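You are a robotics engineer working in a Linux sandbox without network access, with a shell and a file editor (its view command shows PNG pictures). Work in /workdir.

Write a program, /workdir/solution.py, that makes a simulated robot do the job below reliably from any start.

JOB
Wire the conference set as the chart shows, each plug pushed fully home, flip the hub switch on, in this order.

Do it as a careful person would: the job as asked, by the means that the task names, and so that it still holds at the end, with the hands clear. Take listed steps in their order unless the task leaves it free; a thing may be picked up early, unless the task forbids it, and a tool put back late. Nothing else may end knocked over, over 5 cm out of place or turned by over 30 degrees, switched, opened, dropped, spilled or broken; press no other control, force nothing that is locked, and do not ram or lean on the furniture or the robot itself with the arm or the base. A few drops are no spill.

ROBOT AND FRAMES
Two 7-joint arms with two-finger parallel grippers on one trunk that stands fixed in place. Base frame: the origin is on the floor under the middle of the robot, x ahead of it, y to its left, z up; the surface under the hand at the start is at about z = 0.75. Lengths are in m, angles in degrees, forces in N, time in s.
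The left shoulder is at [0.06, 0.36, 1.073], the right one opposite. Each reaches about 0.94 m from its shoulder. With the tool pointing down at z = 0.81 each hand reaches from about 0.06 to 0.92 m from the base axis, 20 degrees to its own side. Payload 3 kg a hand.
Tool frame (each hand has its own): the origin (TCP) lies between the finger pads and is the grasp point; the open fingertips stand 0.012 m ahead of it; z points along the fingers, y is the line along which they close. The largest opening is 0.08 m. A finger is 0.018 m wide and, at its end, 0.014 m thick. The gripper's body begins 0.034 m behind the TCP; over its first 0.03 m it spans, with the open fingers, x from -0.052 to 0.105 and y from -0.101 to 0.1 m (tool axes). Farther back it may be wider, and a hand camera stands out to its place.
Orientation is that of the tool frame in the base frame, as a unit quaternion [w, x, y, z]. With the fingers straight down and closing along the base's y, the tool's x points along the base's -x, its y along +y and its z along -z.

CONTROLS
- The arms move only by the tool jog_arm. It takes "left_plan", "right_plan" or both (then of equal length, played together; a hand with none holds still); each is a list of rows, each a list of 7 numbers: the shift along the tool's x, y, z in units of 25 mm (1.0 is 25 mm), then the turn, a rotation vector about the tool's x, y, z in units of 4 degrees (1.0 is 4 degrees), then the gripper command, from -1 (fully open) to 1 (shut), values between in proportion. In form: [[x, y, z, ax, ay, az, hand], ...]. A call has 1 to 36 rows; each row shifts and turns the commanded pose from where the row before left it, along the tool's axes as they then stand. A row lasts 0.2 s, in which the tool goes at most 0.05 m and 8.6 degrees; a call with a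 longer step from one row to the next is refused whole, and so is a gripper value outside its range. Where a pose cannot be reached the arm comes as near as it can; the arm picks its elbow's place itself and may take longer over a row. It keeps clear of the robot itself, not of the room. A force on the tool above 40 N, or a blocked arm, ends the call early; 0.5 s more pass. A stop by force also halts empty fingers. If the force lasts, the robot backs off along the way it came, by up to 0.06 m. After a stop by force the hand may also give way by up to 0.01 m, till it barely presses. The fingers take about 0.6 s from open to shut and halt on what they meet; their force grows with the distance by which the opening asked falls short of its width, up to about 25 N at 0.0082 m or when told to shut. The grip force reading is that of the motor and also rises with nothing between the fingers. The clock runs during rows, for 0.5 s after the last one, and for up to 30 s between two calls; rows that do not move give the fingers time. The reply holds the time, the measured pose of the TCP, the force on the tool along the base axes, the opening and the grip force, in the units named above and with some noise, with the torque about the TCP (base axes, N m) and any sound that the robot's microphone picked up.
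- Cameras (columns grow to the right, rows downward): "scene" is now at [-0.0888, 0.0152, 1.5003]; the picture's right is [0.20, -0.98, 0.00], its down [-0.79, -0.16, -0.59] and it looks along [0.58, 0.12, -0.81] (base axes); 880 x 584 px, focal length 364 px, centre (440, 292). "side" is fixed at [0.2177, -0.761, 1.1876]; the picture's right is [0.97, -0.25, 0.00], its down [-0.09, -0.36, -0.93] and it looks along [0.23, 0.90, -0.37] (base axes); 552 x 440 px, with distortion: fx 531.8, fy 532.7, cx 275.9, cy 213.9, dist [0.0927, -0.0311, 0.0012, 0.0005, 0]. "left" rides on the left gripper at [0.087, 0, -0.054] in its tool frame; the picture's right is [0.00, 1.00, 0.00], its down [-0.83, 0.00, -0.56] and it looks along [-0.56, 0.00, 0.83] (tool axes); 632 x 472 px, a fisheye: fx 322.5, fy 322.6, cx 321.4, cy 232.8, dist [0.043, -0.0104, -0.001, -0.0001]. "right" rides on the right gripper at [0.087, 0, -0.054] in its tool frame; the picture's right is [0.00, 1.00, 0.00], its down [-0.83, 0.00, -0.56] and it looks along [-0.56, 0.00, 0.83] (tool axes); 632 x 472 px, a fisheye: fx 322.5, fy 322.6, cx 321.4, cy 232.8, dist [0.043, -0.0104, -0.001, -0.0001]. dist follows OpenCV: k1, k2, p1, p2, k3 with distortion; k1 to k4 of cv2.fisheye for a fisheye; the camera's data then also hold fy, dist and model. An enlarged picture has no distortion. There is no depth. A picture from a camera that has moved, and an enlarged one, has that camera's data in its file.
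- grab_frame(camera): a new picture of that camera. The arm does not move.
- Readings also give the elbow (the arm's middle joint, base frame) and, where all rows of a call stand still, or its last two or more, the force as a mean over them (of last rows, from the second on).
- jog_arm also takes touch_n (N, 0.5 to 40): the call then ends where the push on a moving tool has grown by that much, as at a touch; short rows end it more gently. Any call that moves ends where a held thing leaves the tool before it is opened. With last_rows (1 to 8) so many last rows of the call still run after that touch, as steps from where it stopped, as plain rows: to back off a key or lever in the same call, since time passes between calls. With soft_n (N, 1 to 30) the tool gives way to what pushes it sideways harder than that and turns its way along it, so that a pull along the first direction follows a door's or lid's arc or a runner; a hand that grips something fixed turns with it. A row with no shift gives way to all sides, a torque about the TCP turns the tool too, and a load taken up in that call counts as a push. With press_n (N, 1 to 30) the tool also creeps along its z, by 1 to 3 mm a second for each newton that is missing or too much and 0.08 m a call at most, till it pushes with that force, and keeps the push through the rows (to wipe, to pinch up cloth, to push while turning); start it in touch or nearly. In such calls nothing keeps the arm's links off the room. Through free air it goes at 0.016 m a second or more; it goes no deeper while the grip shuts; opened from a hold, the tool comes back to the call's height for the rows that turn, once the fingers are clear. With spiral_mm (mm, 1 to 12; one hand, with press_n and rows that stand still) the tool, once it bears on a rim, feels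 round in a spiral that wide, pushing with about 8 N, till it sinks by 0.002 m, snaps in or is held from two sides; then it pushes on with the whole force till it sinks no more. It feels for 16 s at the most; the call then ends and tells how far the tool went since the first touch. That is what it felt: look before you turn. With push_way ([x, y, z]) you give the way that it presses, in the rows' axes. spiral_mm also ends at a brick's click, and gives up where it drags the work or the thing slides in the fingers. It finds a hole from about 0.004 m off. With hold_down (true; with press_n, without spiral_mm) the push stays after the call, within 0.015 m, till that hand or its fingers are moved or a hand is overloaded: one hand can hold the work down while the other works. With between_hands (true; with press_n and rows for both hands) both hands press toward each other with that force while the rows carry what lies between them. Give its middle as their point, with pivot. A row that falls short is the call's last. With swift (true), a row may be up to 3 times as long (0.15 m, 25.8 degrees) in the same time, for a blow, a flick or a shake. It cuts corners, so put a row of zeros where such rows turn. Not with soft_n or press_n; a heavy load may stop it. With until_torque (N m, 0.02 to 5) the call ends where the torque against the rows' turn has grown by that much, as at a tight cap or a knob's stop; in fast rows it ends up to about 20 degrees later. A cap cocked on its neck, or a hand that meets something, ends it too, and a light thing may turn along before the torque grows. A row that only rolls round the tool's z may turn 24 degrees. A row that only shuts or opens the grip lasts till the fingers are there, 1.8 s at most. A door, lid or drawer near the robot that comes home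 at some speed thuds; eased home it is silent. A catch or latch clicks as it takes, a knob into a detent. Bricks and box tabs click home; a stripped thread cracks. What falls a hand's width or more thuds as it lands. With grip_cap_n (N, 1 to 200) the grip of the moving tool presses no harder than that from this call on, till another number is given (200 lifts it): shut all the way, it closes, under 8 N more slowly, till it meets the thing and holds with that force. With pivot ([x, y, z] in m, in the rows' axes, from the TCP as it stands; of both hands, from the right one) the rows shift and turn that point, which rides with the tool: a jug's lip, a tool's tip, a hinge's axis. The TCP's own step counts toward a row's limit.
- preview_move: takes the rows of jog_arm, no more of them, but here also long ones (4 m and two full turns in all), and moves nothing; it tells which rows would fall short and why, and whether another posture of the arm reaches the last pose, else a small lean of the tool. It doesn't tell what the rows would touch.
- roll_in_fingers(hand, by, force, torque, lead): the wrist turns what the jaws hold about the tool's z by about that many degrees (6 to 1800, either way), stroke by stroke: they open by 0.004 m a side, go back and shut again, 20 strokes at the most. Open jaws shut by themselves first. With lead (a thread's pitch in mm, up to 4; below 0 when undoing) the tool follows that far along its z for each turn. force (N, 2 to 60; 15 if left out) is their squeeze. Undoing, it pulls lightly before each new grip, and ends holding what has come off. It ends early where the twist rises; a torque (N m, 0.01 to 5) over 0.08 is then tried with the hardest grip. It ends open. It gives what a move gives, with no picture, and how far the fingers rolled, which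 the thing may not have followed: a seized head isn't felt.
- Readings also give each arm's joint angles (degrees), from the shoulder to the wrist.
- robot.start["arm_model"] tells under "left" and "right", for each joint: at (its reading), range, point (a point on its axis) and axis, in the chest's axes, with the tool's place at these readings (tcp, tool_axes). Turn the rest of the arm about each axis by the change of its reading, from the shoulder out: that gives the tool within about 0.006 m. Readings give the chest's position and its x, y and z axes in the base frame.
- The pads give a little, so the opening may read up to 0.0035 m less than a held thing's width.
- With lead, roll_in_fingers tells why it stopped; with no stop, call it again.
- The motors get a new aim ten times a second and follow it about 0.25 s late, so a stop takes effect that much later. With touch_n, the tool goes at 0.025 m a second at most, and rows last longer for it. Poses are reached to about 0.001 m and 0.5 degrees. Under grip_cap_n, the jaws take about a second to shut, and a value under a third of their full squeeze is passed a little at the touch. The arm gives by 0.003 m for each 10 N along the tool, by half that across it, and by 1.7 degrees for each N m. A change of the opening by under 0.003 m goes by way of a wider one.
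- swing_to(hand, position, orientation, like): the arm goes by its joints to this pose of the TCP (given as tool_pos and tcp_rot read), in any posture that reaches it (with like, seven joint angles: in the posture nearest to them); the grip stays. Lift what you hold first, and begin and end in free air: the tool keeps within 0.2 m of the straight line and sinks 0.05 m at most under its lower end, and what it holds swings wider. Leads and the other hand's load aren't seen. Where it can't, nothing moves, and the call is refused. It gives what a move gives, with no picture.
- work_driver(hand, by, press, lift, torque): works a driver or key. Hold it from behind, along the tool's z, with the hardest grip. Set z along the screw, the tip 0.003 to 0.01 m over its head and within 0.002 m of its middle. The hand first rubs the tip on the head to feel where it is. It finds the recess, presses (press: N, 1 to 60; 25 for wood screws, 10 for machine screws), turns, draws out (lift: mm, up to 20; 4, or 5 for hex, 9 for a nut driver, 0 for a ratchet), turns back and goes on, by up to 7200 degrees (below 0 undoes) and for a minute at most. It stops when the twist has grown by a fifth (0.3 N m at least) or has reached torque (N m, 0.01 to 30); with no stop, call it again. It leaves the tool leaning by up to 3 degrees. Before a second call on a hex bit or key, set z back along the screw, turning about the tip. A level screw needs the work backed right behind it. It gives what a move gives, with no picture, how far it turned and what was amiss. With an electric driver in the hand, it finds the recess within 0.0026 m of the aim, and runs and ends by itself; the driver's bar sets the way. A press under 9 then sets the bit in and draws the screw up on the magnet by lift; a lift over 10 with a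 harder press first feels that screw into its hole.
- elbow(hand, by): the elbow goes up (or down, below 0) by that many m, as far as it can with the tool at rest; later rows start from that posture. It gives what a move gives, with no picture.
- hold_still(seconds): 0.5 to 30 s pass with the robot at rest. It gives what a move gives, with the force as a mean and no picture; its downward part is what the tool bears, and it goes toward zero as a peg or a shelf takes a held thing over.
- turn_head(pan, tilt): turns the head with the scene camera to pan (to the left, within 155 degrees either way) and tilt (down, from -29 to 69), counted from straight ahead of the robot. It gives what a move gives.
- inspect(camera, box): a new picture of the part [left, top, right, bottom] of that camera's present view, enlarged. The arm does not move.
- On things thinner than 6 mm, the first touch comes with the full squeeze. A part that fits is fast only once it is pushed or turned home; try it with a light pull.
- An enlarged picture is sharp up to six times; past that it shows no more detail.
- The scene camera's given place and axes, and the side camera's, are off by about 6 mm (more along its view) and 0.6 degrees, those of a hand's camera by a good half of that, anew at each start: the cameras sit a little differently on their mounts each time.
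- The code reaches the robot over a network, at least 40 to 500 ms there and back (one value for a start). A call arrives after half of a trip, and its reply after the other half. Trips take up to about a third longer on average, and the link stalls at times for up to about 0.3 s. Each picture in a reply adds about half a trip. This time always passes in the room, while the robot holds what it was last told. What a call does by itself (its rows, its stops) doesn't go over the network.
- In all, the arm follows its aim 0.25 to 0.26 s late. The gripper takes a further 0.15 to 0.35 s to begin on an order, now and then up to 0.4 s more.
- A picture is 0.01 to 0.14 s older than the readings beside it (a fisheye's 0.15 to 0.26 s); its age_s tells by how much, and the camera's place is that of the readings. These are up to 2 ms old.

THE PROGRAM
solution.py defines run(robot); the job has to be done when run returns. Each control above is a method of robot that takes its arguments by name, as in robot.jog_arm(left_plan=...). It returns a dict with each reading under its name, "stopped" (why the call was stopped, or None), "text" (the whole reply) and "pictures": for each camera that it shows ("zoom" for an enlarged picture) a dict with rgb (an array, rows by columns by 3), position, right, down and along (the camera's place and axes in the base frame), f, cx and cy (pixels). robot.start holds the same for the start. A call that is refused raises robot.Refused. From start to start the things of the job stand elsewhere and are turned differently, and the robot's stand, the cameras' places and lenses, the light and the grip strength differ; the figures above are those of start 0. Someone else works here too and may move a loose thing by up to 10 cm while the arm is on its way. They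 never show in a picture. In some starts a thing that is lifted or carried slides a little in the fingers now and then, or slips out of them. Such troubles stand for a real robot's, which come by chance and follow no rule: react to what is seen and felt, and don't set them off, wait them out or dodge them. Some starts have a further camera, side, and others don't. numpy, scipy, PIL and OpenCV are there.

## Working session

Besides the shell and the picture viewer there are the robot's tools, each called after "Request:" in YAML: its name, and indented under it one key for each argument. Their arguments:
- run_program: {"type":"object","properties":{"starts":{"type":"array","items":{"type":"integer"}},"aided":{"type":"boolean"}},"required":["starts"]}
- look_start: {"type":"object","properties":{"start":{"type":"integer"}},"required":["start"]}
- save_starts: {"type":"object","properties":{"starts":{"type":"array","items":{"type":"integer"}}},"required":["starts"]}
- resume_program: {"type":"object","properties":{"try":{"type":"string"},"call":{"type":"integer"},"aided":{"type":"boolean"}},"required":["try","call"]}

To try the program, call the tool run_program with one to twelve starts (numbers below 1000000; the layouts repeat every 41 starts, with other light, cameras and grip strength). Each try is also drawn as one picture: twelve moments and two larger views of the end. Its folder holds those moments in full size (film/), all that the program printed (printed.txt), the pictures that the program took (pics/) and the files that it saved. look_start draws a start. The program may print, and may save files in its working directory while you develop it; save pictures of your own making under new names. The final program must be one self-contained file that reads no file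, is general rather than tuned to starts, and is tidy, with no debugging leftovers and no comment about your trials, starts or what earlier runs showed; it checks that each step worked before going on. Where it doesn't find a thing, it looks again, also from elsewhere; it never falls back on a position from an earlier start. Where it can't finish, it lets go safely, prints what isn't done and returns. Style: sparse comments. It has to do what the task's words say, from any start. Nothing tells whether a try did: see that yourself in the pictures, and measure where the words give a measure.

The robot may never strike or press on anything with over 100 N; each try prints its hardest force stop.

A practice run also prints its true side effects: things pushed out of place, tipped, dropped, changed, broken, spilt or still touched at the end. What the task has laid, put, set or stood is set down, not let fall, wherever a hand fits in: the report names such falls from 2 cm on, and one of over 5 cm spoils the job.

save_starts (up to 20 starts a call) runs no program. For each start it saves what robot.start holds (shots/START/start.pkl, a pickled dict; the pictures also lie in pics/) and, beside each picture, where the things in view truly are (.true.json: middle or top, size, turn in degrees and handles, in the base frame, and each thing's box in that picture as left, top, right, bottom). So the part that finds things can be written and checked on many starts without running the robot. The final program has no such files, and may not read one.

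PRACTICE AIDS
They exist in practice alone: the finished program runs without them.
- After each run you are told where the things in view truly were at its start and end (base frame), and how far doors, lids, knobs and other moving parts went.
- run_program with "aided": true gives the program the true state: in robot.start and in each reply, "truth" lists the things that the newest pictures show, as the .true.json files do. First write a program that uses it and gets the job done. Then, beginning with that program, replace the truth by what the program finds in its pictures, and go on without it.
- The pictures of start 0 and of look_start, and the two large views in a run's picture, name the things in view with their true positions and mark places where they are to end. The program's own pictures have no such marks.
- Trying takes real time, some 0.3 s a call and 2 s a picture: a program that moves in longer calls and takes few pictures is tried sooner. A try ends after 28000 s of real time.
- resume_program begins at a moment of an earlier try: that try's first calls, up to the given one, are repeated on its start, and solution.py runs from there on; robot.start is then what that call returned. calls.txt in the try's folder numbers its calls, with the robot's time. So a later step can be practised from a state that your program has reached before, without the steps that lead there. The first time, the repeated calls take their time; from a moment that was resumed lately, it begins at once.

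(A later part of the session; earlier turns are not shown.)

View /workdir/v/a.png

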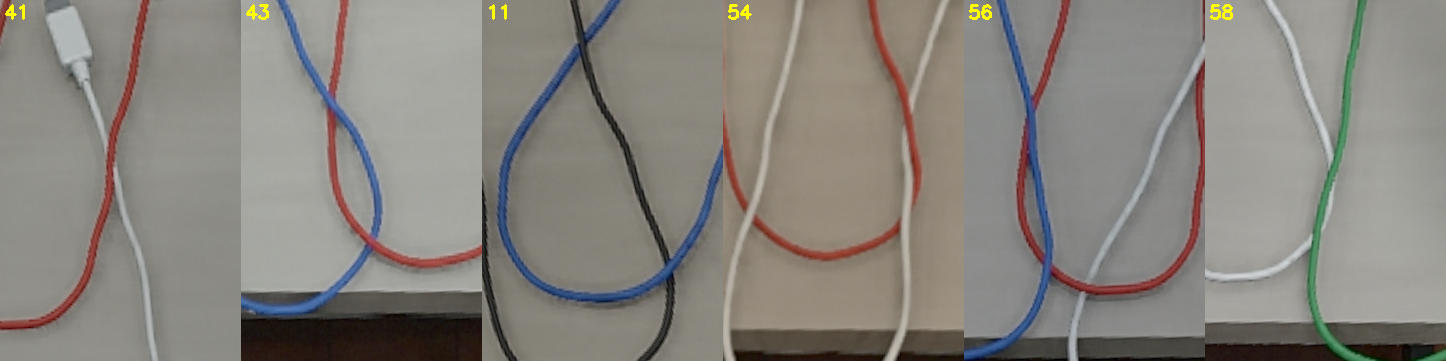

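```bash
cd /workdir && ls -la . src && cat build.sh && wc -l src/*
```

```text
.:
total 184
drwxr-xr-x  8 agent agent  4096 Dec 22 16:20 .
drwxr-xr-x 22 root  root   4096 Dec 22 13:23 ..
-rw-r--r--  1 agent agent   293 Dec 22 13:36 M3.pkl
-rw-r--r--  1 agent agent  2125 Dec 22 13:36 ba.py
-rwxr-xr-x  1 agent agent   207 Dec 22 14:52 build.sh
-rw-r--r--  1 agent agent  2635 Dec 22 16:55 dev.py
-rw-r--r--  1 agent agent   222 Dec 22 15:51 ed.py
-rw-r--r--  1 agent agent   616 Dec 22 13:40 grid.py
-rw-r--r--  1 agent agent   521 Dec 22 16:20 hold.py
-rw-r--r--  1 agent agent  1701 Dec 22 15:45 ik.py
-rw-r--r--  1 agent agent  1368 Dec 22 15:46 ik2.py
-rw-r--r--  1 agent agent   535 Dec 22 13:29 mont.py
-rw-r--r--  1 agent agent   935 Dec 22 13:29 ortho.py
drwxr-xr-x  2 agent agent  4096 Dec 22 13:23 pics
drwxr-xr-x 27 agent agent  4096 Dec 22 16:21 runs
drwxr-xr-x 22 agent agent  4096 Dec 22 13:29 shots
-rw-r--r--  1 agent agent 74090 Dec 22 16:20 solution.py
drwxr-xr-x  2 agent agent  4096 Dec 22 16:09 src
drwxr-xr-x  3 agent agent  4096 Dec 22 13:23 start0
-rw-r--r--  1 agent agent  1709 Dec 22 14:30 t1.py
-rw-r--r--  1 agent agent  1088 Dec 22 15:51 t2.py
-rw-r--r--  1 agent agent   444 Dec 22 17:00 t3.py
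-rw-r--r--  1 agent agent   579 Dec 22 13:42 t4.py
-rw-r--r--  1 agent agent   704 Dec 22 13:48 t5.py
-rw-r--r--  1 agent agent   744 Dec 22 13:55 t6.py
-rwxr-xr-x  1 agent agent   475 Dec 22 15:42 tr.sh
drwxr-xr-x  2 agent agent  4096 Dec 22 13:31 v

src:
total 152
drwxr-xr-x 2 agent agent  4096 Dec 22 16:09 .
drwxr-xr-x 8 agent agent  4096 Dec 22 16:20 ..
-rw-r--r-- 1 agent agent  5621 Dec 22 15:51 10_base.py
-rw-r--r-- 1 agent agent  2179 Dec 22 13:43 20_mount.py
-rw-r--r-- 1 agent agent  5667 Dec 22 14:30 30_socket.py
-rw-r--r-- 1 agent agent  2190 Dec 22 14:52 35_block.py
-rw-r--r-- 1 agent agent  5441 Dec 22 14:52 40_plug.py
-rw-r--r-- 1 agent agent  3577 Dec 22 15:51 45_joints.py
-rw-r--r-- 1 agent agent  5022 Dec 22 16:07 50_arm.py
-rw-r--r-- 1 agent agent  7282 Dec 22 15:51 60_bench.py
-rw-r--r-- 1 agent agent 14474 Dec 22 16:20 70_plan.py
-rw-r--r-- 1 agent agent   572 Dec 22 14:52 75_switch.py
-rw-r--r-- 1 agent agent 17196 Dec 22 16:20 80_job.py
-rw-r--r-- 1 agent agent  3356 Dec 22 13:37 base0.py
-rw-r--r-- 1 agent agent  1271 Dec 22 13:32 e1.py
-rw-r--r-- 1 agent agent  1317 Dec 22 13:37 e2.py
-rw-r--r-- 1 agent agent  4391 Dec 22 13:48 e3.py
-rw-r--r-- 1 agent agent  6098 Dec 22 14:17 e4.py
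-rw-r--r-- 1 agent agent  3094 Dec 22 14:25 e5.py
-rw-r--r-- 1 agent agent  4869 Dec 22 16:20 rec.py
-rw-r--r-- 1 agent agent     8 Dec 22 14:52 x1.py
-rw-r--r-- 1 agent agent  1105 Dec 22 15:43 x2.py
-rw-r--r-- 1 agent agent   176 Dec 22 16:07 x3.py
#!/bin/sh
# build.sh final | build.sh dev [extra.py]
cd /workdir
if [ "$1" = final ]; then cat src/[0-9]*.py > solution.py; else cat src/[0-9]*.py src/rec.py $2 > solution.py; fi
python -c "import solution"
  136 src/10_base.py
   43 src/20_mount.py
  103 src/30_socket.py
   41 src/35_block.py
   98 src/40_plug.py
   69 src/45_joints.py
  113 src/50_arm.py
  145 src/60_bench.py
  262 src/70_plan.py
   13 src/75_switch.py
  342 src/80_job.py
   59 src/base0.py
   25 src/e1.py
   29 src/e2.py
   66 src/e3.py
   95 src/e4.py
   50 src/e5.py
   65 src/rec.py
    1 src/x1.py
   17 src/x2.py
    7 src/x3.py
 1779 total
```

```bash
cd /workdir && cat src/10_base.py src/20_mount.py src/30_socket.py src/35_block.py
```

```text
"""Wires the conference set lead by lead, checks every plug, then switches the hub on."""
from collections import Counter, namedtuple
from copy import copy
from itertools import permutations, product

import cv2
import numpy as np
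from scipy import ndimage
from scipy.optimize import least_squares
from scipy.spatial.transform import Rotation

MM = 0.001
TABLE = 0.75
UP = np.array([0.0, 0.0, 1.0])
SOCKET_HEIGHT = 32 * MM
HUB_PITCH = 38 * MM

# Sizes in mm. The chart gives each lead the sockets of its own colour; slot counts leftward from the hub's middle.
Kind = namedtuple("Kind", "slot width height pin hole")
KINDS = {
    "black": Kind(2, 12, 12, 9, (3.3,)),
    "white": Kind(1, 17, 10, 9, (6.6, 2.9)),
    "red": Kind(0, 12, 12, 14, (2.3,)),
    "blue": Kind(-1, 12, 12, 14, (2.3,)),
    "green": Kind(-2, 16, 13, 13, (6.5, 4.7)),
}
HALF_BODY = 14 * MM
PLUG_RADIUS = 36 * MM

# A plug (middle of its body), a socket (middle of its mouth) or the power block (middle of its top).
Sighting = namedtuple("Sighting", "point yaw score")


def heading(yaw):
    return np.array([np.cos(np.radians(yaw)), np.sin(np.radians(yaw)), 0.0])


def wrap(angle):
    return (angle + 180) % 360 - 180


def frame(yaw, pitch=0.0, roll=0.0):
    """Axes ahead, left and up of a thing; pitch raises its nose."""
    return Rotation.from_euler("ZYX", [yaw, -pitch, roll], degrees=True).as_matrix()


def tool_axes(yaw=0.0, pitch=0.0):
    """Fingers down with the camera behind them; pitch leans the fingers ahead."""
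    return frame(yaw, pitch) @ np.diag([-1.0, 1.0, -1.0])


def at_height(point, z):
    return np.array([point[0], point[1], z])


def box_corners(xs, ys, zs):
    return np.array([(x, y, z) for x in xs for y in ys for z in zs], float)


class View:
    """A picture with the place and the axes (right, down, along) of its camera."""

    def __init__(self, picture, position=None, axes=None):
        self.picture = picture
        self.rgb = picture["rgb"].astype(np.float32)
        self.position = np.asarray(picture["position"] if position is None else position, float)
        self.axes = np.column_stack([picture[k] for k in ("right", "down", "along")]) if axes is None else axes
        self.focal = np.array([picture["f"], picture.get("fy", picture["f"])])
        self.centre = np.array([picture["cx"], picture["cy"]]) - 0.5
        self.clear = np.pad(np.ones(np.array(self.rgb.shape[:2]) - 2, np.float32), 1)

    def project(self, points):
        return self.to_pixels((np.asarray(points) - self.position) @ self.axes)

    def to_pixels(self, local):
        if self.picture.get("model") == "fisheye":
            radius = np.linalg.norm(local[..., :2], axis=-1, keepdims=True) + 1e-12
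            angle = np.arctan2(radius, local[..., 2:])
            bent = angle * (1 + sum(k * angle ** (2 * i + 2) for i, k in enumerate(self.picture["dist"])))
            return self.centre + self.focal * local[..., :2] * bent / radius
        return self.centre + self.focal * local[..., :2] / np.maximum(local[..., 2:], 1e-3)

    def at_pixels(self, pixels, image=None):
        grid = np.clip(pixels, -1e4, 1e4).astype(np.float32)
        return cv2.remap(self.rgb if image is None else image, grid[..., 0], grid[..., 1], cv2.INTER_LINEAR,
                         borderMode=cv2.BORDER_REPLICATE)

    def sample(self, points, cell):
        """Colours at a grid of points that lie `cell` apart."""
        reach = np.linalg.norm(points.reshape(-1, 3).mean(0) - self.position)
        blur = 0.4 * cell * self.focal[0] / reach
        return self.at_pixels(self.project(points), cv2.GaussianBlur(self.rgb, (0, 0), blur) if blur > 0.5 else None)

    def shows(self, points):
        pixels = np.clip(self.project(points), 0, np.array(self.clear.shape[::-1]) - 1).round().astype(int)
        return self.clear[pixels[..., 1], pixels[..., 0]] > 0

    def hide(self, corners):
        outline = cv2.convexHull(np.clip(self.project(corners), -1e4, 1e4).astype(np.int32))
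        cv2.fillConvexPoly(self.clear, outline, 0)

    def slide_to(self, point, z):
        """The point at height z that is seen in the same direction."""
        ray = point - self.position
        return self.position + ray * (z - self.position[2]) / ray[..., 2:]


def tones(rgb):
    """Log brightness and two colour axes, which shade leaves nearly alone."""
    total = rgb.sum(-1) + 24
    return np.stack([np.log(total), 2.5 * (rgb[..., 0] - rgb[..., 1]) / total,
                     1.5 * (2 * rgb[..., 2] - rgb[..., 0] - rgb[..., 1]) / total], -1).astype(np.float32)


def strongest(response, offsets):
    """Place and height of the peak in each row."""
    rows = np.arange(len(response))
    best = np.clip(response.argmax(1), 1, len(offsets) - 2)
    low, mid, high = (response[rows, best + k] for k in (-1, 0, 1))
    shift = np.clip(0.5 * (high - low) / np.maximum(2 * mid - low - high, 1e-6), -1, 1)
    return offsets[best] + shift * (offsets[1] - offsets[0]), mid


def slopes(view, image, pixels, normals, span):
    """Slope of the image along each normal, within span pixels of its point."""
    offsets = np.arange(-span - 1, span + 1.01, 0.5)
    tangents = normals[:, ::-1] * [1, -1]
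    lines = pixels[:, None] + offsets[:, None] * normals[:, None]
    values = np.mean([view.at_pixels(lines + k * tangents[:, None], image) for k in (-2, -1, 0, 1, 2)], axis=0)
    return 2 * ndimage.gaussian_filter1d(values, 2.0, axis=1, order=1, mode="nearest"), offsets


def pixel_normals(start, end):
    along = end - start
    return along[:, ::-1] * [1, -1] / (np.linalg.norm(along, axis=1, keepdims=True) + 1e-9)


MOUNT_PLACE = np.array([0.0866, 0.0, -0.0537])
MOUNT_AXES = np.array([[0.0, -0.827, -0.5622], [1.0, 0.0, 0.0], [0.0, -0.5622, 0.827]])
# Edges of a black finger pad, in mm in the tool frame, y from its gripping face.
PAD_EDGES = np.array([
    [(7, 1.0, 10.6), (7, 8.5, 10.8)],
    [(8.8, 9.12, 7.0), (8.8, 9.06, -4.8)],
    [(7.5, 7.9, -5.7), (-7.8, 7.95, -5.6)],
    [(-8.8, 7.0, -5.6), (-8.8, 0.9, -5.4)],
]) * MM


def fit_mount(picture, opening):
    """Place and axes of a hand camera in its tool frame, from where it sees the finger pads."""
    view = View(picture)
    grey = np.log(view.rgb.mean(2) + 12)
    steps = np.linspace(0, 1, 10)[:, None, None]
    points = (PAD_EDGES[:, 0] + steps * (PAD_EDGES[:, 1] - PAD_EDGES[:, 0])).reshape(-1, 3) + [0, opening / 2, 0]
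    along = np.tile(PAD_EDGES[:, 1] - PAD_EDGES[:, 0], (len(steps), 1)) * 0.01
    points, along = np.vstack([points, points * [1, -1, 1]]), np.vstack([along, along * [-1, 1, -1]])

    def mount(x):
        return MOUNT_PLACE + MOUNT_AXES @ x[:3] * 3 * MM, MOUNT_AXES @ Rotation.from_rotvec(x[3:] * 0.004).as_matrix()

    def seen(x, where):
        place, axes = mount(x)
        return view.to_pixels((where - place) @ axes)

    normals = pixel_normals(seen(np.zeros(6), points), seen(np.zeros(6), points + along))
    span = np.arange(-10, 10.1, 0.6) * MM
    shifts = np.stack(np.meshgrid(span, span, np.arange(-18, 18.1, 1.5) * MM), -1).reshape(-1, 3)
    pixels = seen(np.zeros(6), points - (shifts @ MOUNT_AXES.T)[:, None])
    gap = 0.006 * view.focal[0]
    smooth = cv2.GaussianBlur(grey, (0, 0), gap / 2)
    contrast = view.at_pixels(pixels + gap * normals, smooth) - view.at_pixels(pixels - gap * normals, smooth)
    x = np.r_[shifts[np.tanh(2 * contrast).mean(1).argmax()] / (3 * MM), 0, 0, 0]
    for reach in (8, 4, 3):
        pixels = seen(x, points)
        found = pixels + strongest(*slopes(view, view.rgb.mean(2), pixels, normals, reach))[0][:, None] * normals
        fit = least_squares(lambda v: np.r_[((seen(v, points) - found) * normals).sum(1), 1.5 * v], x, loss="soft_l1")
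        x = fit.x
    return mount(x) if np.mean(np.abs(fit.fun[:-6]) < 1.2) > 0.8 else None



def box_distance(a, b, half_a, half_b, radius):
    da, db = np.abs(a) - half_a + radius, np.abs(b) - half_b + radius
    return np.hypot(np.maximum(da, 0), np.maximum(db, 0)) + np.minimum(np.maximum(da, db), 0) - radius


def face_parts(colour, a, b, soft):
    """Shares of plate, rim and hole at a (sideways) and b (upward), in mm from a socket's middle."""
    size = KINDS[colour].hole
    hole = np.hypot(a, b) - size[0] if len(size) == 1 else box_distance(a, b, *size, 0)
    plate = box_distance(a, b + 1, 13.5, 11.5, 4 if colour == "green" else 2)
    return [0.5 - 0.5 * np.tanh(d / soft) for d in (plate, hole - 0.65, hole)]


def face_template(colour, cell):
    paint = {"black": (30, 30, 28), "white": (122, 122, 116), "red": (125, 25, 22), "blue": (25, 52, 125),
             "green": (25, 88, 38)}[colour]
    a, b = np.meshgrid(np.arange(-18, 18.01, cell), np.arange(15, -15.01, -cell))
    image = np.full(a.shape + (3,), 100.0)
    for share, rgb in zip(face_parts(colour, a, b, cell), (paint, (95, 95, 95), (25, 24, 22))):
        image += share[..., None] * (np.array(rgb) - image)
    return tones(image)


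def scan_sockets(view, colour, point, yaws, half_width, half_height, cell=0.75):
    """Likely sockets of this colour around a point at socket height, best first."""
    template = face_template(colour, cell)
    a, b = np.meshgrid(np.arange(-half_width / MM - 18, half_width / MM + 18, cell),
                       np.arange(half_height / MM + 15, -half_height / MM - 15, -cell))
    rows, columns = (n // 2 for n in template.shape[:2])
    energy = ((template - template.mean((0, 1))) ** 2).sum()
    found = []
    for yaw in yaws:
        grid = point + (a[..., None] * heading(yaw + 90) + b[..., None] * UP) * MM
        image = tones(view.sample(grid, cell * MM))
        gain = cv2.matchTemplate(image, template, cv2.TM_CCOEFF) / energy
        score = cv2.matchTemplate(image, template, cv2.TM_CCOEFF_NORMED) * np.clip(gain / 0.4, 0, 1)
        for i, j in zip(*np.nonzero((score > 0.45) & (score == ndimage.maximum_filter(score, 15)))):
            if view.shows(grid[i + rows, j + columns]):
                found.append(Sighting(view.slide_to(grid[i + rows, j + columns], point[2]), yaw, float(score[i, j])))
    return distinct(found, 20 * MM)


def distinct(things, gap):
    kept = []
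    for thing in sorted(things, key=lambda t: -t.score):
        if all(np.linalg.norm(thing.point[:2] - other.point[:2]) > gap for other in kept):
            kept.append(thing)
    return kept


def fit_socket(view, colour, guess):
    """Refines a socket's place and heading; the score is the share of the picture that the model explains."""
    a, b = np.meshgrid(np.arange(-17, 17.01, 0.4), np.arange(-15.5, 14, 0.4))
    soft = max(0.35, 1.5 * np.linalg.norm(guess.point - view.position) / view.focal[0] / MM)
    point, yaw = guess.point, guess.yaw
    for blur in (1.2, 0.3):
        grid = point + (a[..., None] * heading(yaw + 90) + b[..., None] * UP) * MM
        seen = ndimage.minimum_filter(view.shows(grid), 1 + 2 * int(blur / 0.3))
        if seen.mean() < 0.3:
            return guess._replace(score=0.0)
        colours = cv2.GaussianBlur(view.sample(grid, 0.4 * MM), (0, 0), blur / 0.4)[seen].astype(float)
        rays, level = grid[seen] - view.position, np.stack([np.ones_like(a), a, b], -1)[seen]

        def misfit(x):
            middle, way = point + [x[0] * MM, x[1] * MM, 0], heading(yaw + x[2])
            hits = (view.position - middle + rays * ((middle - view.position) @ way / (rays @ way))[:, None]) / MM
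            parts = face_parts(colour, hits @ np.cross(UP, way), hits[:, 2], np.hypot(soft, 1.2 * blur))
            basis = np.column_stack([level, *parts, parts[0] * level[:, 1], parts[0] * level[:, 2]])
            return (colours - basis @ np.linalg.solve(basis.T @ basis + 1e-3 * np.eye(8), basis.T @ colours)).ravel()

        fit = least_squares(misfit, np.zeros(3), method="lm", x_scale=[1, 1, 3], max_nfev=40, ftol=1e-4)
        point, yaw = point + [fit.x[0] * MM, fit.x[1] * MM, 0], yaw + fit.x[2]
    plain = colours - level @ np.linalg.lstsq(level, colours, rcond=None)[0]
    return Sighting(point, yaw, 1 - (fit.fun ** 2).sum() / ((plain ** 2).sum() + 1e-6))


def foot_heading(view, socket):
    """Heading of a device from the dark line where its front meets the table."""
    a, b = np.arange(-26, 26.1, 0.5), np.arange(-37, -26, 0.2)
    way = heading(socket.yaw)
    grid = socket.point + (a[:, None, None] * np.cross(UP, way) + b[:, None] * UP) * MM
    grey = ndimage.gaussian_filter(tones(view.sample(grid, 0.2 * MM))[..., 0], (1.5, 2), order=(0, 1), mode="nearest")
    heights, strength = strongest(-grey, b)
    tilts, levels = (g.reshape(-1, 1) for g in np.meshgrid(np.arange(-0.1, 0.1, 0.004), b))
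    near = (np.abs(heights - levels - tilts * a) < 0.25) & (strength > 0.02)
    near = near[near.sum(1).argmax()]
    if near.sum() < 45:
        return socket.yaw
    line = np.polyfit(a[near], heights[near], 1)
    right, left = (view.slide_to(socket.point + (s * np.cross(UP, way) + np.polyval(line, s) * UP) * MM,
                                 socket.point[2] - SOCKET_HEIGHT) for s in (-26, 26))
    return np.degrees(np.arctan2(right[0] - left[0], left[1] - right[1]))


def find_socket(view, colour, guess, half_width=15 * MM, half_height=12 * MM):
    for rough in scan_sockets(view, colour, guess.point, guess.yaw + np.array([-12, 0, 12]), half_width, half_height)[:2]:
        socket = fit_socket(view, colour, rough)
        if rough.score > 0.6 and socket.score > 0.8:
            return socket._replace(yaw=foot_heading(view, socket))
    return None


BLOCK_SIZE = np.array([88, 76, 56]) * MM
BLOCK_SLOT = 0.39


def level_grid(middle, yaw, half_length, half_width, cell):
    """Points of a level patch; rows run along the heading, columns to its left."""
    a, b = np.meshgrid(*(np.arange(-int(h / cell), int(h / cell) + 1) * cell for h in (half_length, half_width)),
                       indexing="ij")
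    return middle + a[..., None] * heading(yaw) + b[..., None] * heading(yaw + 90)


def block_template(cell):
    """The power block's top: a light label with a title, the voltage and small print."""
    a, b, _ = np.moveaxis(level_grid(np.zeros(3), 0, 0.040, 0.034, cell), -1, 0) / MM
    patches = [(0, 0, 30, 27.5, 0.35), (20.5, 0, 2.2, 22, -0.35), (5.5, 12, 4, 11, -0.3), (-15.5, 1.5, 8.5, 21.5, -0.1)]
    return sum(tone * (0.5 - 0.5 * np.tanh(box_distance(a - at_a, b - at_b, half_a, half_b, 0) * MM / cell))
               for at_a, at_b, half_a, half_b, tone in patches).astype(np.float32)


def edges(grey, blur):
    return np.tanh(np.stack([ndimage.gaussian_filter(grey, blur, order=o, mode="nearest") for o in ((1, 0), (0, 1))],
                            -1) * blur * 10)


def find_block(view, middle, reach, yaws):
    """Middle of the power block's top, its heading and how well it matches."""
    best = Sighting(middle, 0.0, -1.0)
    for cell in (2 * MM, 0.5 * MM):
        template, best = edges(block_template(cell), 2 * MM / cell), best._replace(score=-1.0)
        rows, columns = (n // 2 for n in template.shape[:2])
        for yaw in yaws:
            grid = level_grid(middle, yaw, reach + 0.04, reach + 0.034, cell)
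            image = edges(tones(view.sample(grid, 3 * MM))[..., 0], 2 * MM / cell)
            gain = cv2.matchTemplate(image, template, cv2.TM_CCOEFF) / (template.var() * template.size)
            score = cv2.matchTemplate(image, template, cv2.TM_CCOEFF_NORMED) * np.clip(gain / 0.4, 0, 1)
            i, j = np.unravel_index(score.argmax(), score.shape)
            if score[i, j] > best.score:
                best = Sighting(grid[i + rows, j + columns], yaw, float(score[i, j]))
        middle, reach, yaws = best.point, 5 * MM, best.yaw + np.arange(-5, 5.1, 0.5)
    return best
```

```bash
cd /workdir && cat src/40_plug.py src/45_joints.py src/50_arm.py src/60_bench.py
```

```text
def disc(width, cell):
    return cv2.getStructuringElement(cv2.MORPH_ELLIPSE, (int(width / cell) | 1,) * 2)


def ramp(value, low, high):
    return np.clip((value - low) / (high - low), 0, 1).astype(np.float32)


def lead_shares(view, grid, cell):
    """How much each point of a level grid looks like a part of each lead."""
    rgb = view.sample(grid, cell)
    shown = view.shows(grid)
    light, red, blue = np.moveaxis(tones(rgb * 100 / np.median(rgb[shown if shown.any() else ~shown] + 1, axis=0)), -1, 0)
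    grey = ramp(np.hypot(red, blue), 0.45, 0.25) * shown
    pale = (light + 1.5 * blue * grey).astype(np.float32)
    thin, wide = disc(7 * MM, cell), disc(30 * MM, cell)
    floor = cv2.morphologyEx(cv2.morphologyEx(pale, cv2.MORPH_CLOSE, thin), cv2.MORPH_OPEN, wide)
    ceiling = cv2.morphologyEx(cv2.morphologyEx(light, cv2.MORPH_OPEN, thin), cv2.MORPH_CLOSE, wide)
    fringe = cv2.dilate(ramp(blue, 0.35, 0.6), disc(6 * MM, cell))
    return {"black": ramp(ceiling - light, 0.4, 0.8) * grey, "white": ramp(pale - floor, 0.12, 0.4) * grey * (1 - fringe),
            "red": ramp(red, 0.3, 0.8) * shown, "blue": ramp(blue, 0.35, 0.8) * shown,
            "green": ramp(-red - np.maximum(blue, 0), 0.25, 0.6) * shown}


def plug_parts(colour):
    """Corners of a plug's body, its boot and the start of its cable; x is ahead, from the body's middle."""
    half = np.array([HALF_BODY / MM, KINDS[colour].width / 2, KINDS[colour].height / 2])
    body = np.vstack([box_corners(*[(-h, h) for h in half - 1.2 * (1 - axis)]) for axis in np.eye(3)])
    rings = [[(x, r * np.cos(t), r * np.sin(t)) for t in np.arange(8) * np.pi / 4]
             for x, r in ((-14, 4.5), (-23, 3.2), (-23, 2.1), (-33, 2.1))]
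    return [body * MM, np.vstack(rings[:2]) * MM, np.vstack(rings[2:]) * MM]


def silhouette(view, parts, point, yaw, cell):
    """What a level plug covers, in this view, of the level grid around its middle."""
    half = int(PLUG_RADIUS / cell)
    image = np.zeros((6 * half + 3,) * 2, np.float32)
    for part in parts:
        cells = (view.slide_to(point + part @ frame(yaw).T, point[2]) - point)[:, 1::-1] / cell + half
        cv2.fillConvexPoly(image, cv2.convexHull(np.round(48 * cells + 16).astype(np.int32)), 1, shift=4)
    return cv2.resize(image, (2 * half + 1,) * 2, interpolation=cv2.INTER_AREA)


def plug_template(view, colour, point, yaw, cell):
    """Weights that reward a plug's outline, as this view sees it, and nothing like it close around."""
    inside = silhouette(view, plug_parts(colour), point, yaw, cell)
    around = cv2.dilate(inside, disc(7 * MM, cell)) - inside
    return inside / inside.sum() - around / around.sum()


def match_plugs(view, colour, grid, cell, share):
    """Plugs of this colour on a level grid, best first."""
    body = cv2.GaussianBlur(share, (0, 0), 5 * MM / cell)
    peaks = np.argwhere((body > 0.35) & (body == ndimage.maximum_filter(body, int(0.016 / cell))))
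    play = int(0.012 / cell)
    margin = int(PLUG_RADIUS / cell) + play
    padded = np.pad(share, margin)
    found = []
    for i, j in sorted(peaks, key=lambda p: -body[tuple(p)])[:12]:
        patch = padded[i:i + 2 * margin + 1, j:j + 2 * margin + 1]

        def match(yaw):
            score = cv2.matchTemplate(patch, plug_template(view, colour, grid[i, j], yaw, cell), cv2.TM_CCORR)
            shift = np.array(np.unravel_index(score.argmax(), score.shape)) - play
            return Sighting(grid[i, j] + np.r_[shift, 0] * cell, wrap(yaw), float(score.max()))

        rough = max(map(match, range(-180, 180, 12)), key=lambda s: s.score)
        found.append(max(map(match, range(rough.yaw - 8, rough.yaw + 9)), key=lambda s: s.score))
    return distinct(found, 18 * MM)


def likeness(rgb, colour):
    """Rises where a picture passes from its surroundings onto a plug of this colour."""
    light, red, blue = np.moveaxis(tones(rgb), -1, 0)
    return {"black": -1.5 * light, "white": 2 * light, "red": red, "blue": blue, "green": -red}[colour]


def fit_plug(view, colour, guess, reach):
    """Refines a level plug's place and heading by its outline and scores it by its colour."""
    best, turns = guess, np.arange(-16, 17, 4)
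    # The shaded back of a white plug can't be told from the table.
    for cell, rear in ((0.7 * MM, -1), (0.3 * MM, -9 * MM if colour == "white" else -1)):
        middle, yaws, best = best.point, best.yaw + turns, best._replace(score=-1.0)
        near = level_grid(np.zeros(3), 0, PLUG_RADIUS, PLUG_RADIUS, cell)
        grid = level_grid(middle, 0, reach + PLUG_RADIUS, reach + PLUG_RADIUS, cell)
        image = edges(likeness(view.sample(grid, cell), colour), 1.0) * view.shows(grid)[..., None]
        for yaw in yaws:
            template = edges(0.1 * silhouette(view, plug_parts(colour)[:2], middle, yaw, cell), 1.0)
            template[near @ heading(yaw) < rear] = 0
            score = cv2.matchTemplate(image, template, cv2.TM_CCORR) / np.abs(template).sum()
            i, j = np.unravel_index(score.argmax(), score.shape)
            if score[i, j] > best.score:
                best = Sighting(grid[i + len(near) // 2, j + len(near) // 2], wrap(yaw), score[i, j])
        reach, turns = 7 * MM, np.arange(-3, 3.1, 0.5)
    share = lead_shares(view, level_grid(best.point, 0, PLUG_RADIUS, PLUG_RADIUS, MM), MM)[colour]
    return best._replace(score=float((share * plug_template(view, colour, best.point, best.yaw, MM)).sum()))


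EASY = 0.25


class Linkage:
    """An arm's joints, to foresee how it will move between poses."""

    def __init__(self, model, chest):
        self.chest = np.array(chest)
        self.at, self.range, self.points, self.axes, self.tcp, self.tool = (
            np.array(model[key], float) for key in ("at", "range", "point", "axis", "tcp", "tool_axes"))

    def pose(self, joints):
        """The tool's place and axes, its Jacobian and a point of each joint."""
        turn, shift, points, axes = np.eye(3), self.chest, [], []
        turns = Rotation.from_rotvec(self.axes * np.radians(joints - self.at)[:, None]).as_matrix()
        for point, axis, own in zip(self.points, self.axes, turns):
            points.append(turn @ point + shift)
            axes.append(turn @ axis)
            turn, shift = turn @ own, shift + turn @ (point - own @ point)
        place = turn @ self.tcp + shift
        return place, turn @ self.tool.T, np.hstack([np.cross(axes, place - points), axes]).T, np.array(points)

    def solve(self, joints, place, axes, rounds):
        for _ in range(rounds):
            now, now_axes, jacobian, _ = self.pose(joints)
            error = np.r_[place - now, Rotation.from_matrix(axes @ now_axes.T).as_rotvec()]
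            step = np.degrees(jacobian.T @ np.linalg.solve(jacobian @ jacobian.T + 1e-4 * np.eye(6), error))
            joints = joints + step / max(1, np.abs(step).max() / 15)
        return joints

    def ease(self, joints, path, wall):
        """The least margin, along a path, to singular postures, joint limits and the side wall; 1 is ample."""
        least = 1.0
        for place, axes in between(path, 0.03):
            joints = self.solve(joints, place, axes, 2)
            now, _, jacobian, points = self.pose(joints)
            least = min(least, np.linalg.svd(jacobian, compute_uv=False)[-1] / 0.1,
                        (joints - self.range[:, 0]).min() / 12, (self.range[:, 1] - joints).min() / 12,
                        (wall - 0.1 - points[3:5, 1].max()) / 0.04, 1 - np.linalg.norm(now - place) / 0.01)
            if least < 0:
                break
        return least

    def easiest_posture(self, path, wall):
        """Strain and joint angles of the best posture in which to begin a path."""
        place, axes = path[0]
        out = place - self.points[0]
        bearing, yaw = np.degrees(np.arctan2(out[1], out[0])), np.degrees(np.arctan2(-axes[1, 0], -axes[0, 0]))
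        options = []
        for swivel, twist in product((0, -30, 30, -60, 60), (0, -100, 100)):
            seed = np.array([swivel - bearing, 20 + abs(swivel) / 3, -swivel, 130, twist, abs(twist) / 3, 0])
            seed[6] = wrap(yaw - bearing - twist + 45) - 45
            joints = self.solve(seed, place, axes, 20)
            ease = self.ease(joints, path, wall)
            strain = 5 * max(0.7 - ease, 0) + np.abs(joints[[2, 4]]).sum() / 120
            options.append((strain if ease > EASY else np.inf, joints))
        return min(options, key=lambda option: option[0])


def between(path, step):
    """Poses along a path, no more than a step or 7.5 degrees apart; the first is left out."""
    for (start, start_axes), (end, end_axes) in zip(path, path[1:]):
        turn = Rotation.from_matrix(start_axes.T @ end_axes).as_rotvec()
        count = int(max(1, np.ceil(np.linalg.norm(end - start) / step), np.ceil(np.linalg.norm(turn) / 0.13)))
        for share in np.arange(1, count + 1) / count:
            yield start + share * (end - start), start_axes @ Rotation.from_rotvec(share * turn).as_matrix()


class Arm:
    """One arm with its gripper and camera; keeps track of the commanded pose."""

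    def __init__(self, robot, side):
        self.robot, self.side = robot, side
        self.sign = 1 if side == "left" else -1
        self.reply = robot.start
        self.aim, self.aim_axes = self.position, self.axes
        self.width = self.opening
        self.mount = MOUNT_PLACE, MOUNT_AXES
        self.linkage = Linkage(robot.start["arm_model"][side], robot.start["chest position"])
        self.table, self.felt_table = TABLE, False
        self.snapped = False

    @property
    def position(self):
        return np.array(self.reply[self.side + "_tool_pos"])

    @property
    def axes(self):
        return Rotation.from_quat(np.roll(self.reply[self.side + "_tcp_rot"], -1)).as_matrix()

    @property
    def force(self):
        return np.array(self.reply[self.side + "_wrist_force"])

    @property
    def opening(self):
        return self.reply[self.side + "_opening"]

    @property
    def joints(self):
        return np.array(self.reply[self.side + "_joint angles"])

    def follow(self, path, width=None, step=0.04, still=0, **options):
        """Goes through the poses (place, axes); tells whether it got to the end."""
        if width is not None:
            self.width = width
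        grip = float(np.clip(1 - self.width / 0.04, -1, 1))
        rows = []
        for place, axes in between([(self.aim, self.aim_axes)] + path, step):
            turn = Rotation.from_matrix(self.aim_axes.T @ axes).as_rotvec(degrees=True)
            rows.append([*(self.aim_axes.T @ (place - self.aim) / 0.025).tolist(), *(turn / 4).tolist(), grip])
            self.aim, self.aim_axes = place, axes
        rows += [[0, 0, 0, 0, 0, 0, grip]] * still
        for first in range(0, len(rows), 36):
            self.reply = self.robot.jog_arm(**{self.side + "_plan": rows[first:first + 36]}, **options)
            self.snapped |= "snap" in self.reply["text"]
            if self.reply["stopped"]:
                break
        if self.reply["stopped"] or "press_n" in options:
            self.aim, self.aim_axes = self.position, self.axes
        return not self.reply["stopped"]

    def swing(self, place, axes, posture):
        turn = np.roll(Rotation.from_matrix(axes).as_quat(), 1)
        try:
            self.reply = self.robot.swing_to(hand=self.side, position=place.tolist(), orientation=turn.tolist(),
                                             like=posture.tolist())
        except self.robot.Refused:
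            return self.go(place, axes)
        self.aim, self.aim_axes = (self.position, self.axes) if self.reply["stopped"] else (place, axes)
        return not self.reply["stopped"]

    def go(self, place, axes=None, **options):
        return self.follow([(np.asarray(place, float), self.aim_axes if axes is None else axes)], **options)

    def shift(self, by, **options):
        return self.go(self.aim + by, **options)

    def set_width(self, width):
        self.follow([], width=width, still=1)

    def settle(self, place, free):
        """Trims the measured place toward the wanted one; an error along `free` doesn't count."""
        for _ in range(2):
            error = place - self.position
            error -= free * (error @ free)
            if np.linalg.norm(error) > MM:
                self.shift(0.7 * error)

    def view_of(self, picture):
        axes = View(picture).axes @ MOUNT_AXES.T
        view = View(picture, self.position + axes @ self.mount[0], axes @ self.mount[1])
        inner = self.opening / 2 / MM
        parts = [box_corners((-10, 10), (inner - 1, inner + 15), (-7, 11)),
                 np.vstack([box_corners((-10, 10), (inner + 7, inner + 16), [-6]),
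                            box_corners((-11.5, 11.5), (inner + 14, inner + 27), (-21, -36))])]
        for part in parts + [p * [1, -1, 1] for p in parts] + [box_corners((-80, 20), (-100, 100), (-33, -50))]:
            view.hide(self.position + part @ axes.T * MM)
        return view

    def look(self, point=None, radius=None):
        if point is None:
            return self.view_of(self.robot.grab_frame(camera=self.side)["pictures"][self.side])
        whole = View(self.robot.start["pictures"][self.side], self.position + self.axes @ self.mount[0],
                     self.axes @ self.mount[1])
        half = whole.focal[0] * np.arctan(radius / np.linalg.norm(point - whole.position))
        return self.view_of(zoom(self.robot, self.side, whole, whole.project(point) + [[-half], [half]]))

    def calibrate(self):
        mount = fit_mount(self.look(self.position, self.opening / 2 + 0.022).picture, self.opening)
        self.mount = mount or self.mount
        return mount is not None


def zoom(robot, camera, whole, pixels):
    size = np.array(whole.rgb.shape[1::-1])
    low = np.clip(pixels.min(0), 0, size - 30)
    high = np.clip(pixels.max(0), low + 30, size)
    return robot.inspect(camera=camera, box=[int(v) for v in (*low, *high)])["pictures"]["zoom"]

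# Boxes in mm (ahead, left, up) from the table under a socket.
BASE = ((0, 88), (-38, 38), (0, 56))
MICROPHONE = [BASE, ((50, 80), (-6, 6), (56, 140)), ((28, 62), (-12, 12), (140, 197))]
DEVICE_SHAPES = {"black": [BASE], "white": [BASE, ((19, 70), (-37, 37), (66, 122)), ((11, 19), (-14, 14), (80, 108))],
                 "red": MICROPHONE, "blue": MICROPHONE, "green": [((0, 88), (-70, 70), (0, 150))]}
HUB_SHAPE = [((0, 88), (-103, 103), (0, 56)), ((30, 44), (-72, -48), (56, 72))]
SEATED_PLUG = ((-38, 0), (-9, 9), (25, 39))
SIDE_WALL = 0.517
BENCH_CELL = 1.5 * MM
ENDS = ("device", "hub")


class Bench:
    """Where the sockets, the loose plugs and the cables are."""

    def __init__(self, robot):
        self.robot = robot
        self.camera_error = np.zeros(6)
        self.whole = self.view = self.grid = self.hub = None
        self.devices, self.loose, self.cables = {}, {}, {}
        self.empty, self.plugged = set(), set()

    @property
    def middle(self):
        return self.hub.point[1] if self.hub else 0.0

    @property
    def wall(self):
        return self.middle + SIDE_WALL

    @property
    def rear(self):
        """How far ahead the front of a device is when it stands at the rail."""
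        return max(socket.point[0] for socket in (self.hub, *self.devices.values()))

    def socket(self, colour, end):
        if end == "device":
            return self.devices.get(colour)
        return self.hub._replace(point=self.hub.point + KINDS[colour].slot * HUB_PITCH * heading(self.hub.yaw + 90))

    def set_socket(self, colour, end, socket):
        if end == "device":
            self.devices[colour] = socket
        else:
            self.hub = socket._replace(point=socket.point - KINDS[colour].slot * HUB_PITCH * heading(socket.yaw + 90))

    def open_ends(self, colour):
        return [end for end in ENDS if (colour, end) not in self.plugged]

    def solids(self):
        """Origin, axes and limits of each box that stands in the hand's way."""
        shapes = [(self.hub, HUB_SHAPE)] + [(socket, DEVICE_SHAPES[colour]) for colour, socket in self.devices.items()]
        shapes += [(self.socket(*port), [SEATED_PLUG]) for port in self.plugged]
        return [(at_height(socket.point, TABLE), frame(socket.yaw), np.array(box) * MM)
                for socket, boxes in shapes for box in boxes]

    def head_view(self, picture, error):
        view = View(picture)
        view.position = view.position + 8 * MM * error[:3]
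        view.axes = Rotation.from_rotvec(0.01 * error[3:]).as_matrix() @ view.axes
        return view

    def look(self):
        if self.whole is None:
            self.robot.turn_head(pan=3, tilt=52)
            self.whole = View(self.robot.grab_frame(camera="scene")["pictures"]["scene"])
        corners = box_corners((0.33, 0.68), (self.middle - 0.47, self.middle + 0.47), [TABLE])
        self.empty, self.loose = set(), {colour: [] for colour in KINDS}
        self.read(self.head_view(zoom(self.robot, "scene", self.whole, self.whole.project(corners)), self.camera_error))

    def read(self, view):
        self.read_sockets(view)
        if self.hub:
            self.view = view
            self.grid, shares, self.loose = self.read_leads(view)
            self.cables = {colour: long_parts(share) for colour, share in shares.items()}
            self.plugged -= {port for port in self.empty if not self.cable_leaves(*port)}

    def cable_at(self, colour, points):
        """How much these points in space are in line with a part of that lead."""
        return on_grid(self.cables[colour], self.grid, self.view.slide_to(points, self.grid[0, 0, 2]))

    def cable_leaves(self, colour, end):
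        socket = self.socket(colour, end)
        return self.cable_at(colour, socket.point - np.outer(np.arange(50, 75, 3) * MM, heading(socket.yaw))).mean() > 0.5

    def read_sockets(self, view):
        found = {}
        for colour in KINDS:
            rough = [socket for x in (0.585, 0.5) for socket in scan_sockets(
                view, colour, np.array([x, self.middle, TABLE + SOCKET_HEIGHT]), [0], 0.56, 0.07, cell=1.0)]
            fits = [fit_socket(view, colour, socket) for socket in distinct(rough, 0.02)[:3] if socket.score > 0.78]
            found[colour] = [socket for socket in fits if socket.score > 0.82]
        votes = [(colour, socket, socket.point - [0, KINDS[colour].slot * HUB_PITCH, 0])
                 for colour in KINDS for socket in found[colour]]
        rows = [{colour: socket for colour, socket, other in votes if np.linalg.norm(other - middle) < 0.025}
                for _, _, middle in votes if not self.hub or np.linalg.norm(middle - self.hub.point) < 0.105]
        row = max(rows, key=len, default={})
        if len(row) < (1 if self.hub else 3):
            row = {}
        for colour, socket in row.items():
            self.set_socket(colour, "hub", socket._replace(yaw=np.median([s.yaw for s in row.values()])))
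            self.empty.add((colour, "hub"))
        for colour in KINDS:
            others = [socket for socket in found[colour] if socket is not row.get(colour)]
            if others and self.hub:
                self.set_socket(colour, "device", others[0])
                self.empty.add((colour, "device"))

    def read_leads(self, view):
        for origin, axes, box in self.solids():
            view.hide(origin + box_corners(*(box + [-3 * MM, 3 * MM])) @ axes.T)
        grid = level_grid(np.array([0.43, self.middle - 0.02, TABLE + 6 * MM]), 0, 0.18, 0.52, BENCH_CELL)
        shares = lead_shares(view, grid, BENCH_CELL)
        table_edge = cv2.morphologyEx(shares["black"], cv2.MORPH_OPEN, np.ones((1, int(0.15 / BENCH_CELL))))
        shares["black"] *= cv2.dilate(table_edge, np.ones((5, 41))) < 0.3
        return grid, shares, {colour: [plug for plug in match_plugs(view, colour, grid, BENCH_CELL, share)[:2]
                                       if plug.score > 0.45] for colour, share in shares.items()}

    def align(self, hand_views):
        """Corrects the head camera by the plugs that the hand cameras see too."""
        pairs = [(far.point, near.point) for view in hand_views for colour, plugs in self.read_leads(view)[2].items()
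                 for near in plugs for far in self.loose[colour] if np.linalg.norm(near.point - far.point) < 0.035]
        if pairs:
            far, near = map(np.array, zip(*pairs))
            picture, pixels = self.view.picture, self.view.project(far)
            self.camera_error = least_squares(
                lambda x: np.r_[(self.head_view(picture, x).project(near) - pixels).ravel() / 3, x], np.zeros(6),
                loss="soft_l1").x
            self.read(self.head_view(picture, self.camera_error))


def long_parts(share):
    """A slightly widened mask of a lead, without specks."""
    labels, _ = ndimage.label(cv2.dilate(share, disc(10 * MM, BENCH_CELL)) > 0.4)
    areas = np.bincount(labels.ravel()) * BENCH_CELL ** 2
    return (labels > 0) & (areas[labels] > 0.0007)


def on_grid(image, grid, points):
    """Values of an image over a level grid at these points."""
    cells = (points - grid[0, 0])[..., :2] / (grid[1, 0, 0] - grid[0, 0, 0])
    return ndimage.map_coordinates(image.astype(np.float32), np.moveaxis(cells, -1, 0), order=1)
```

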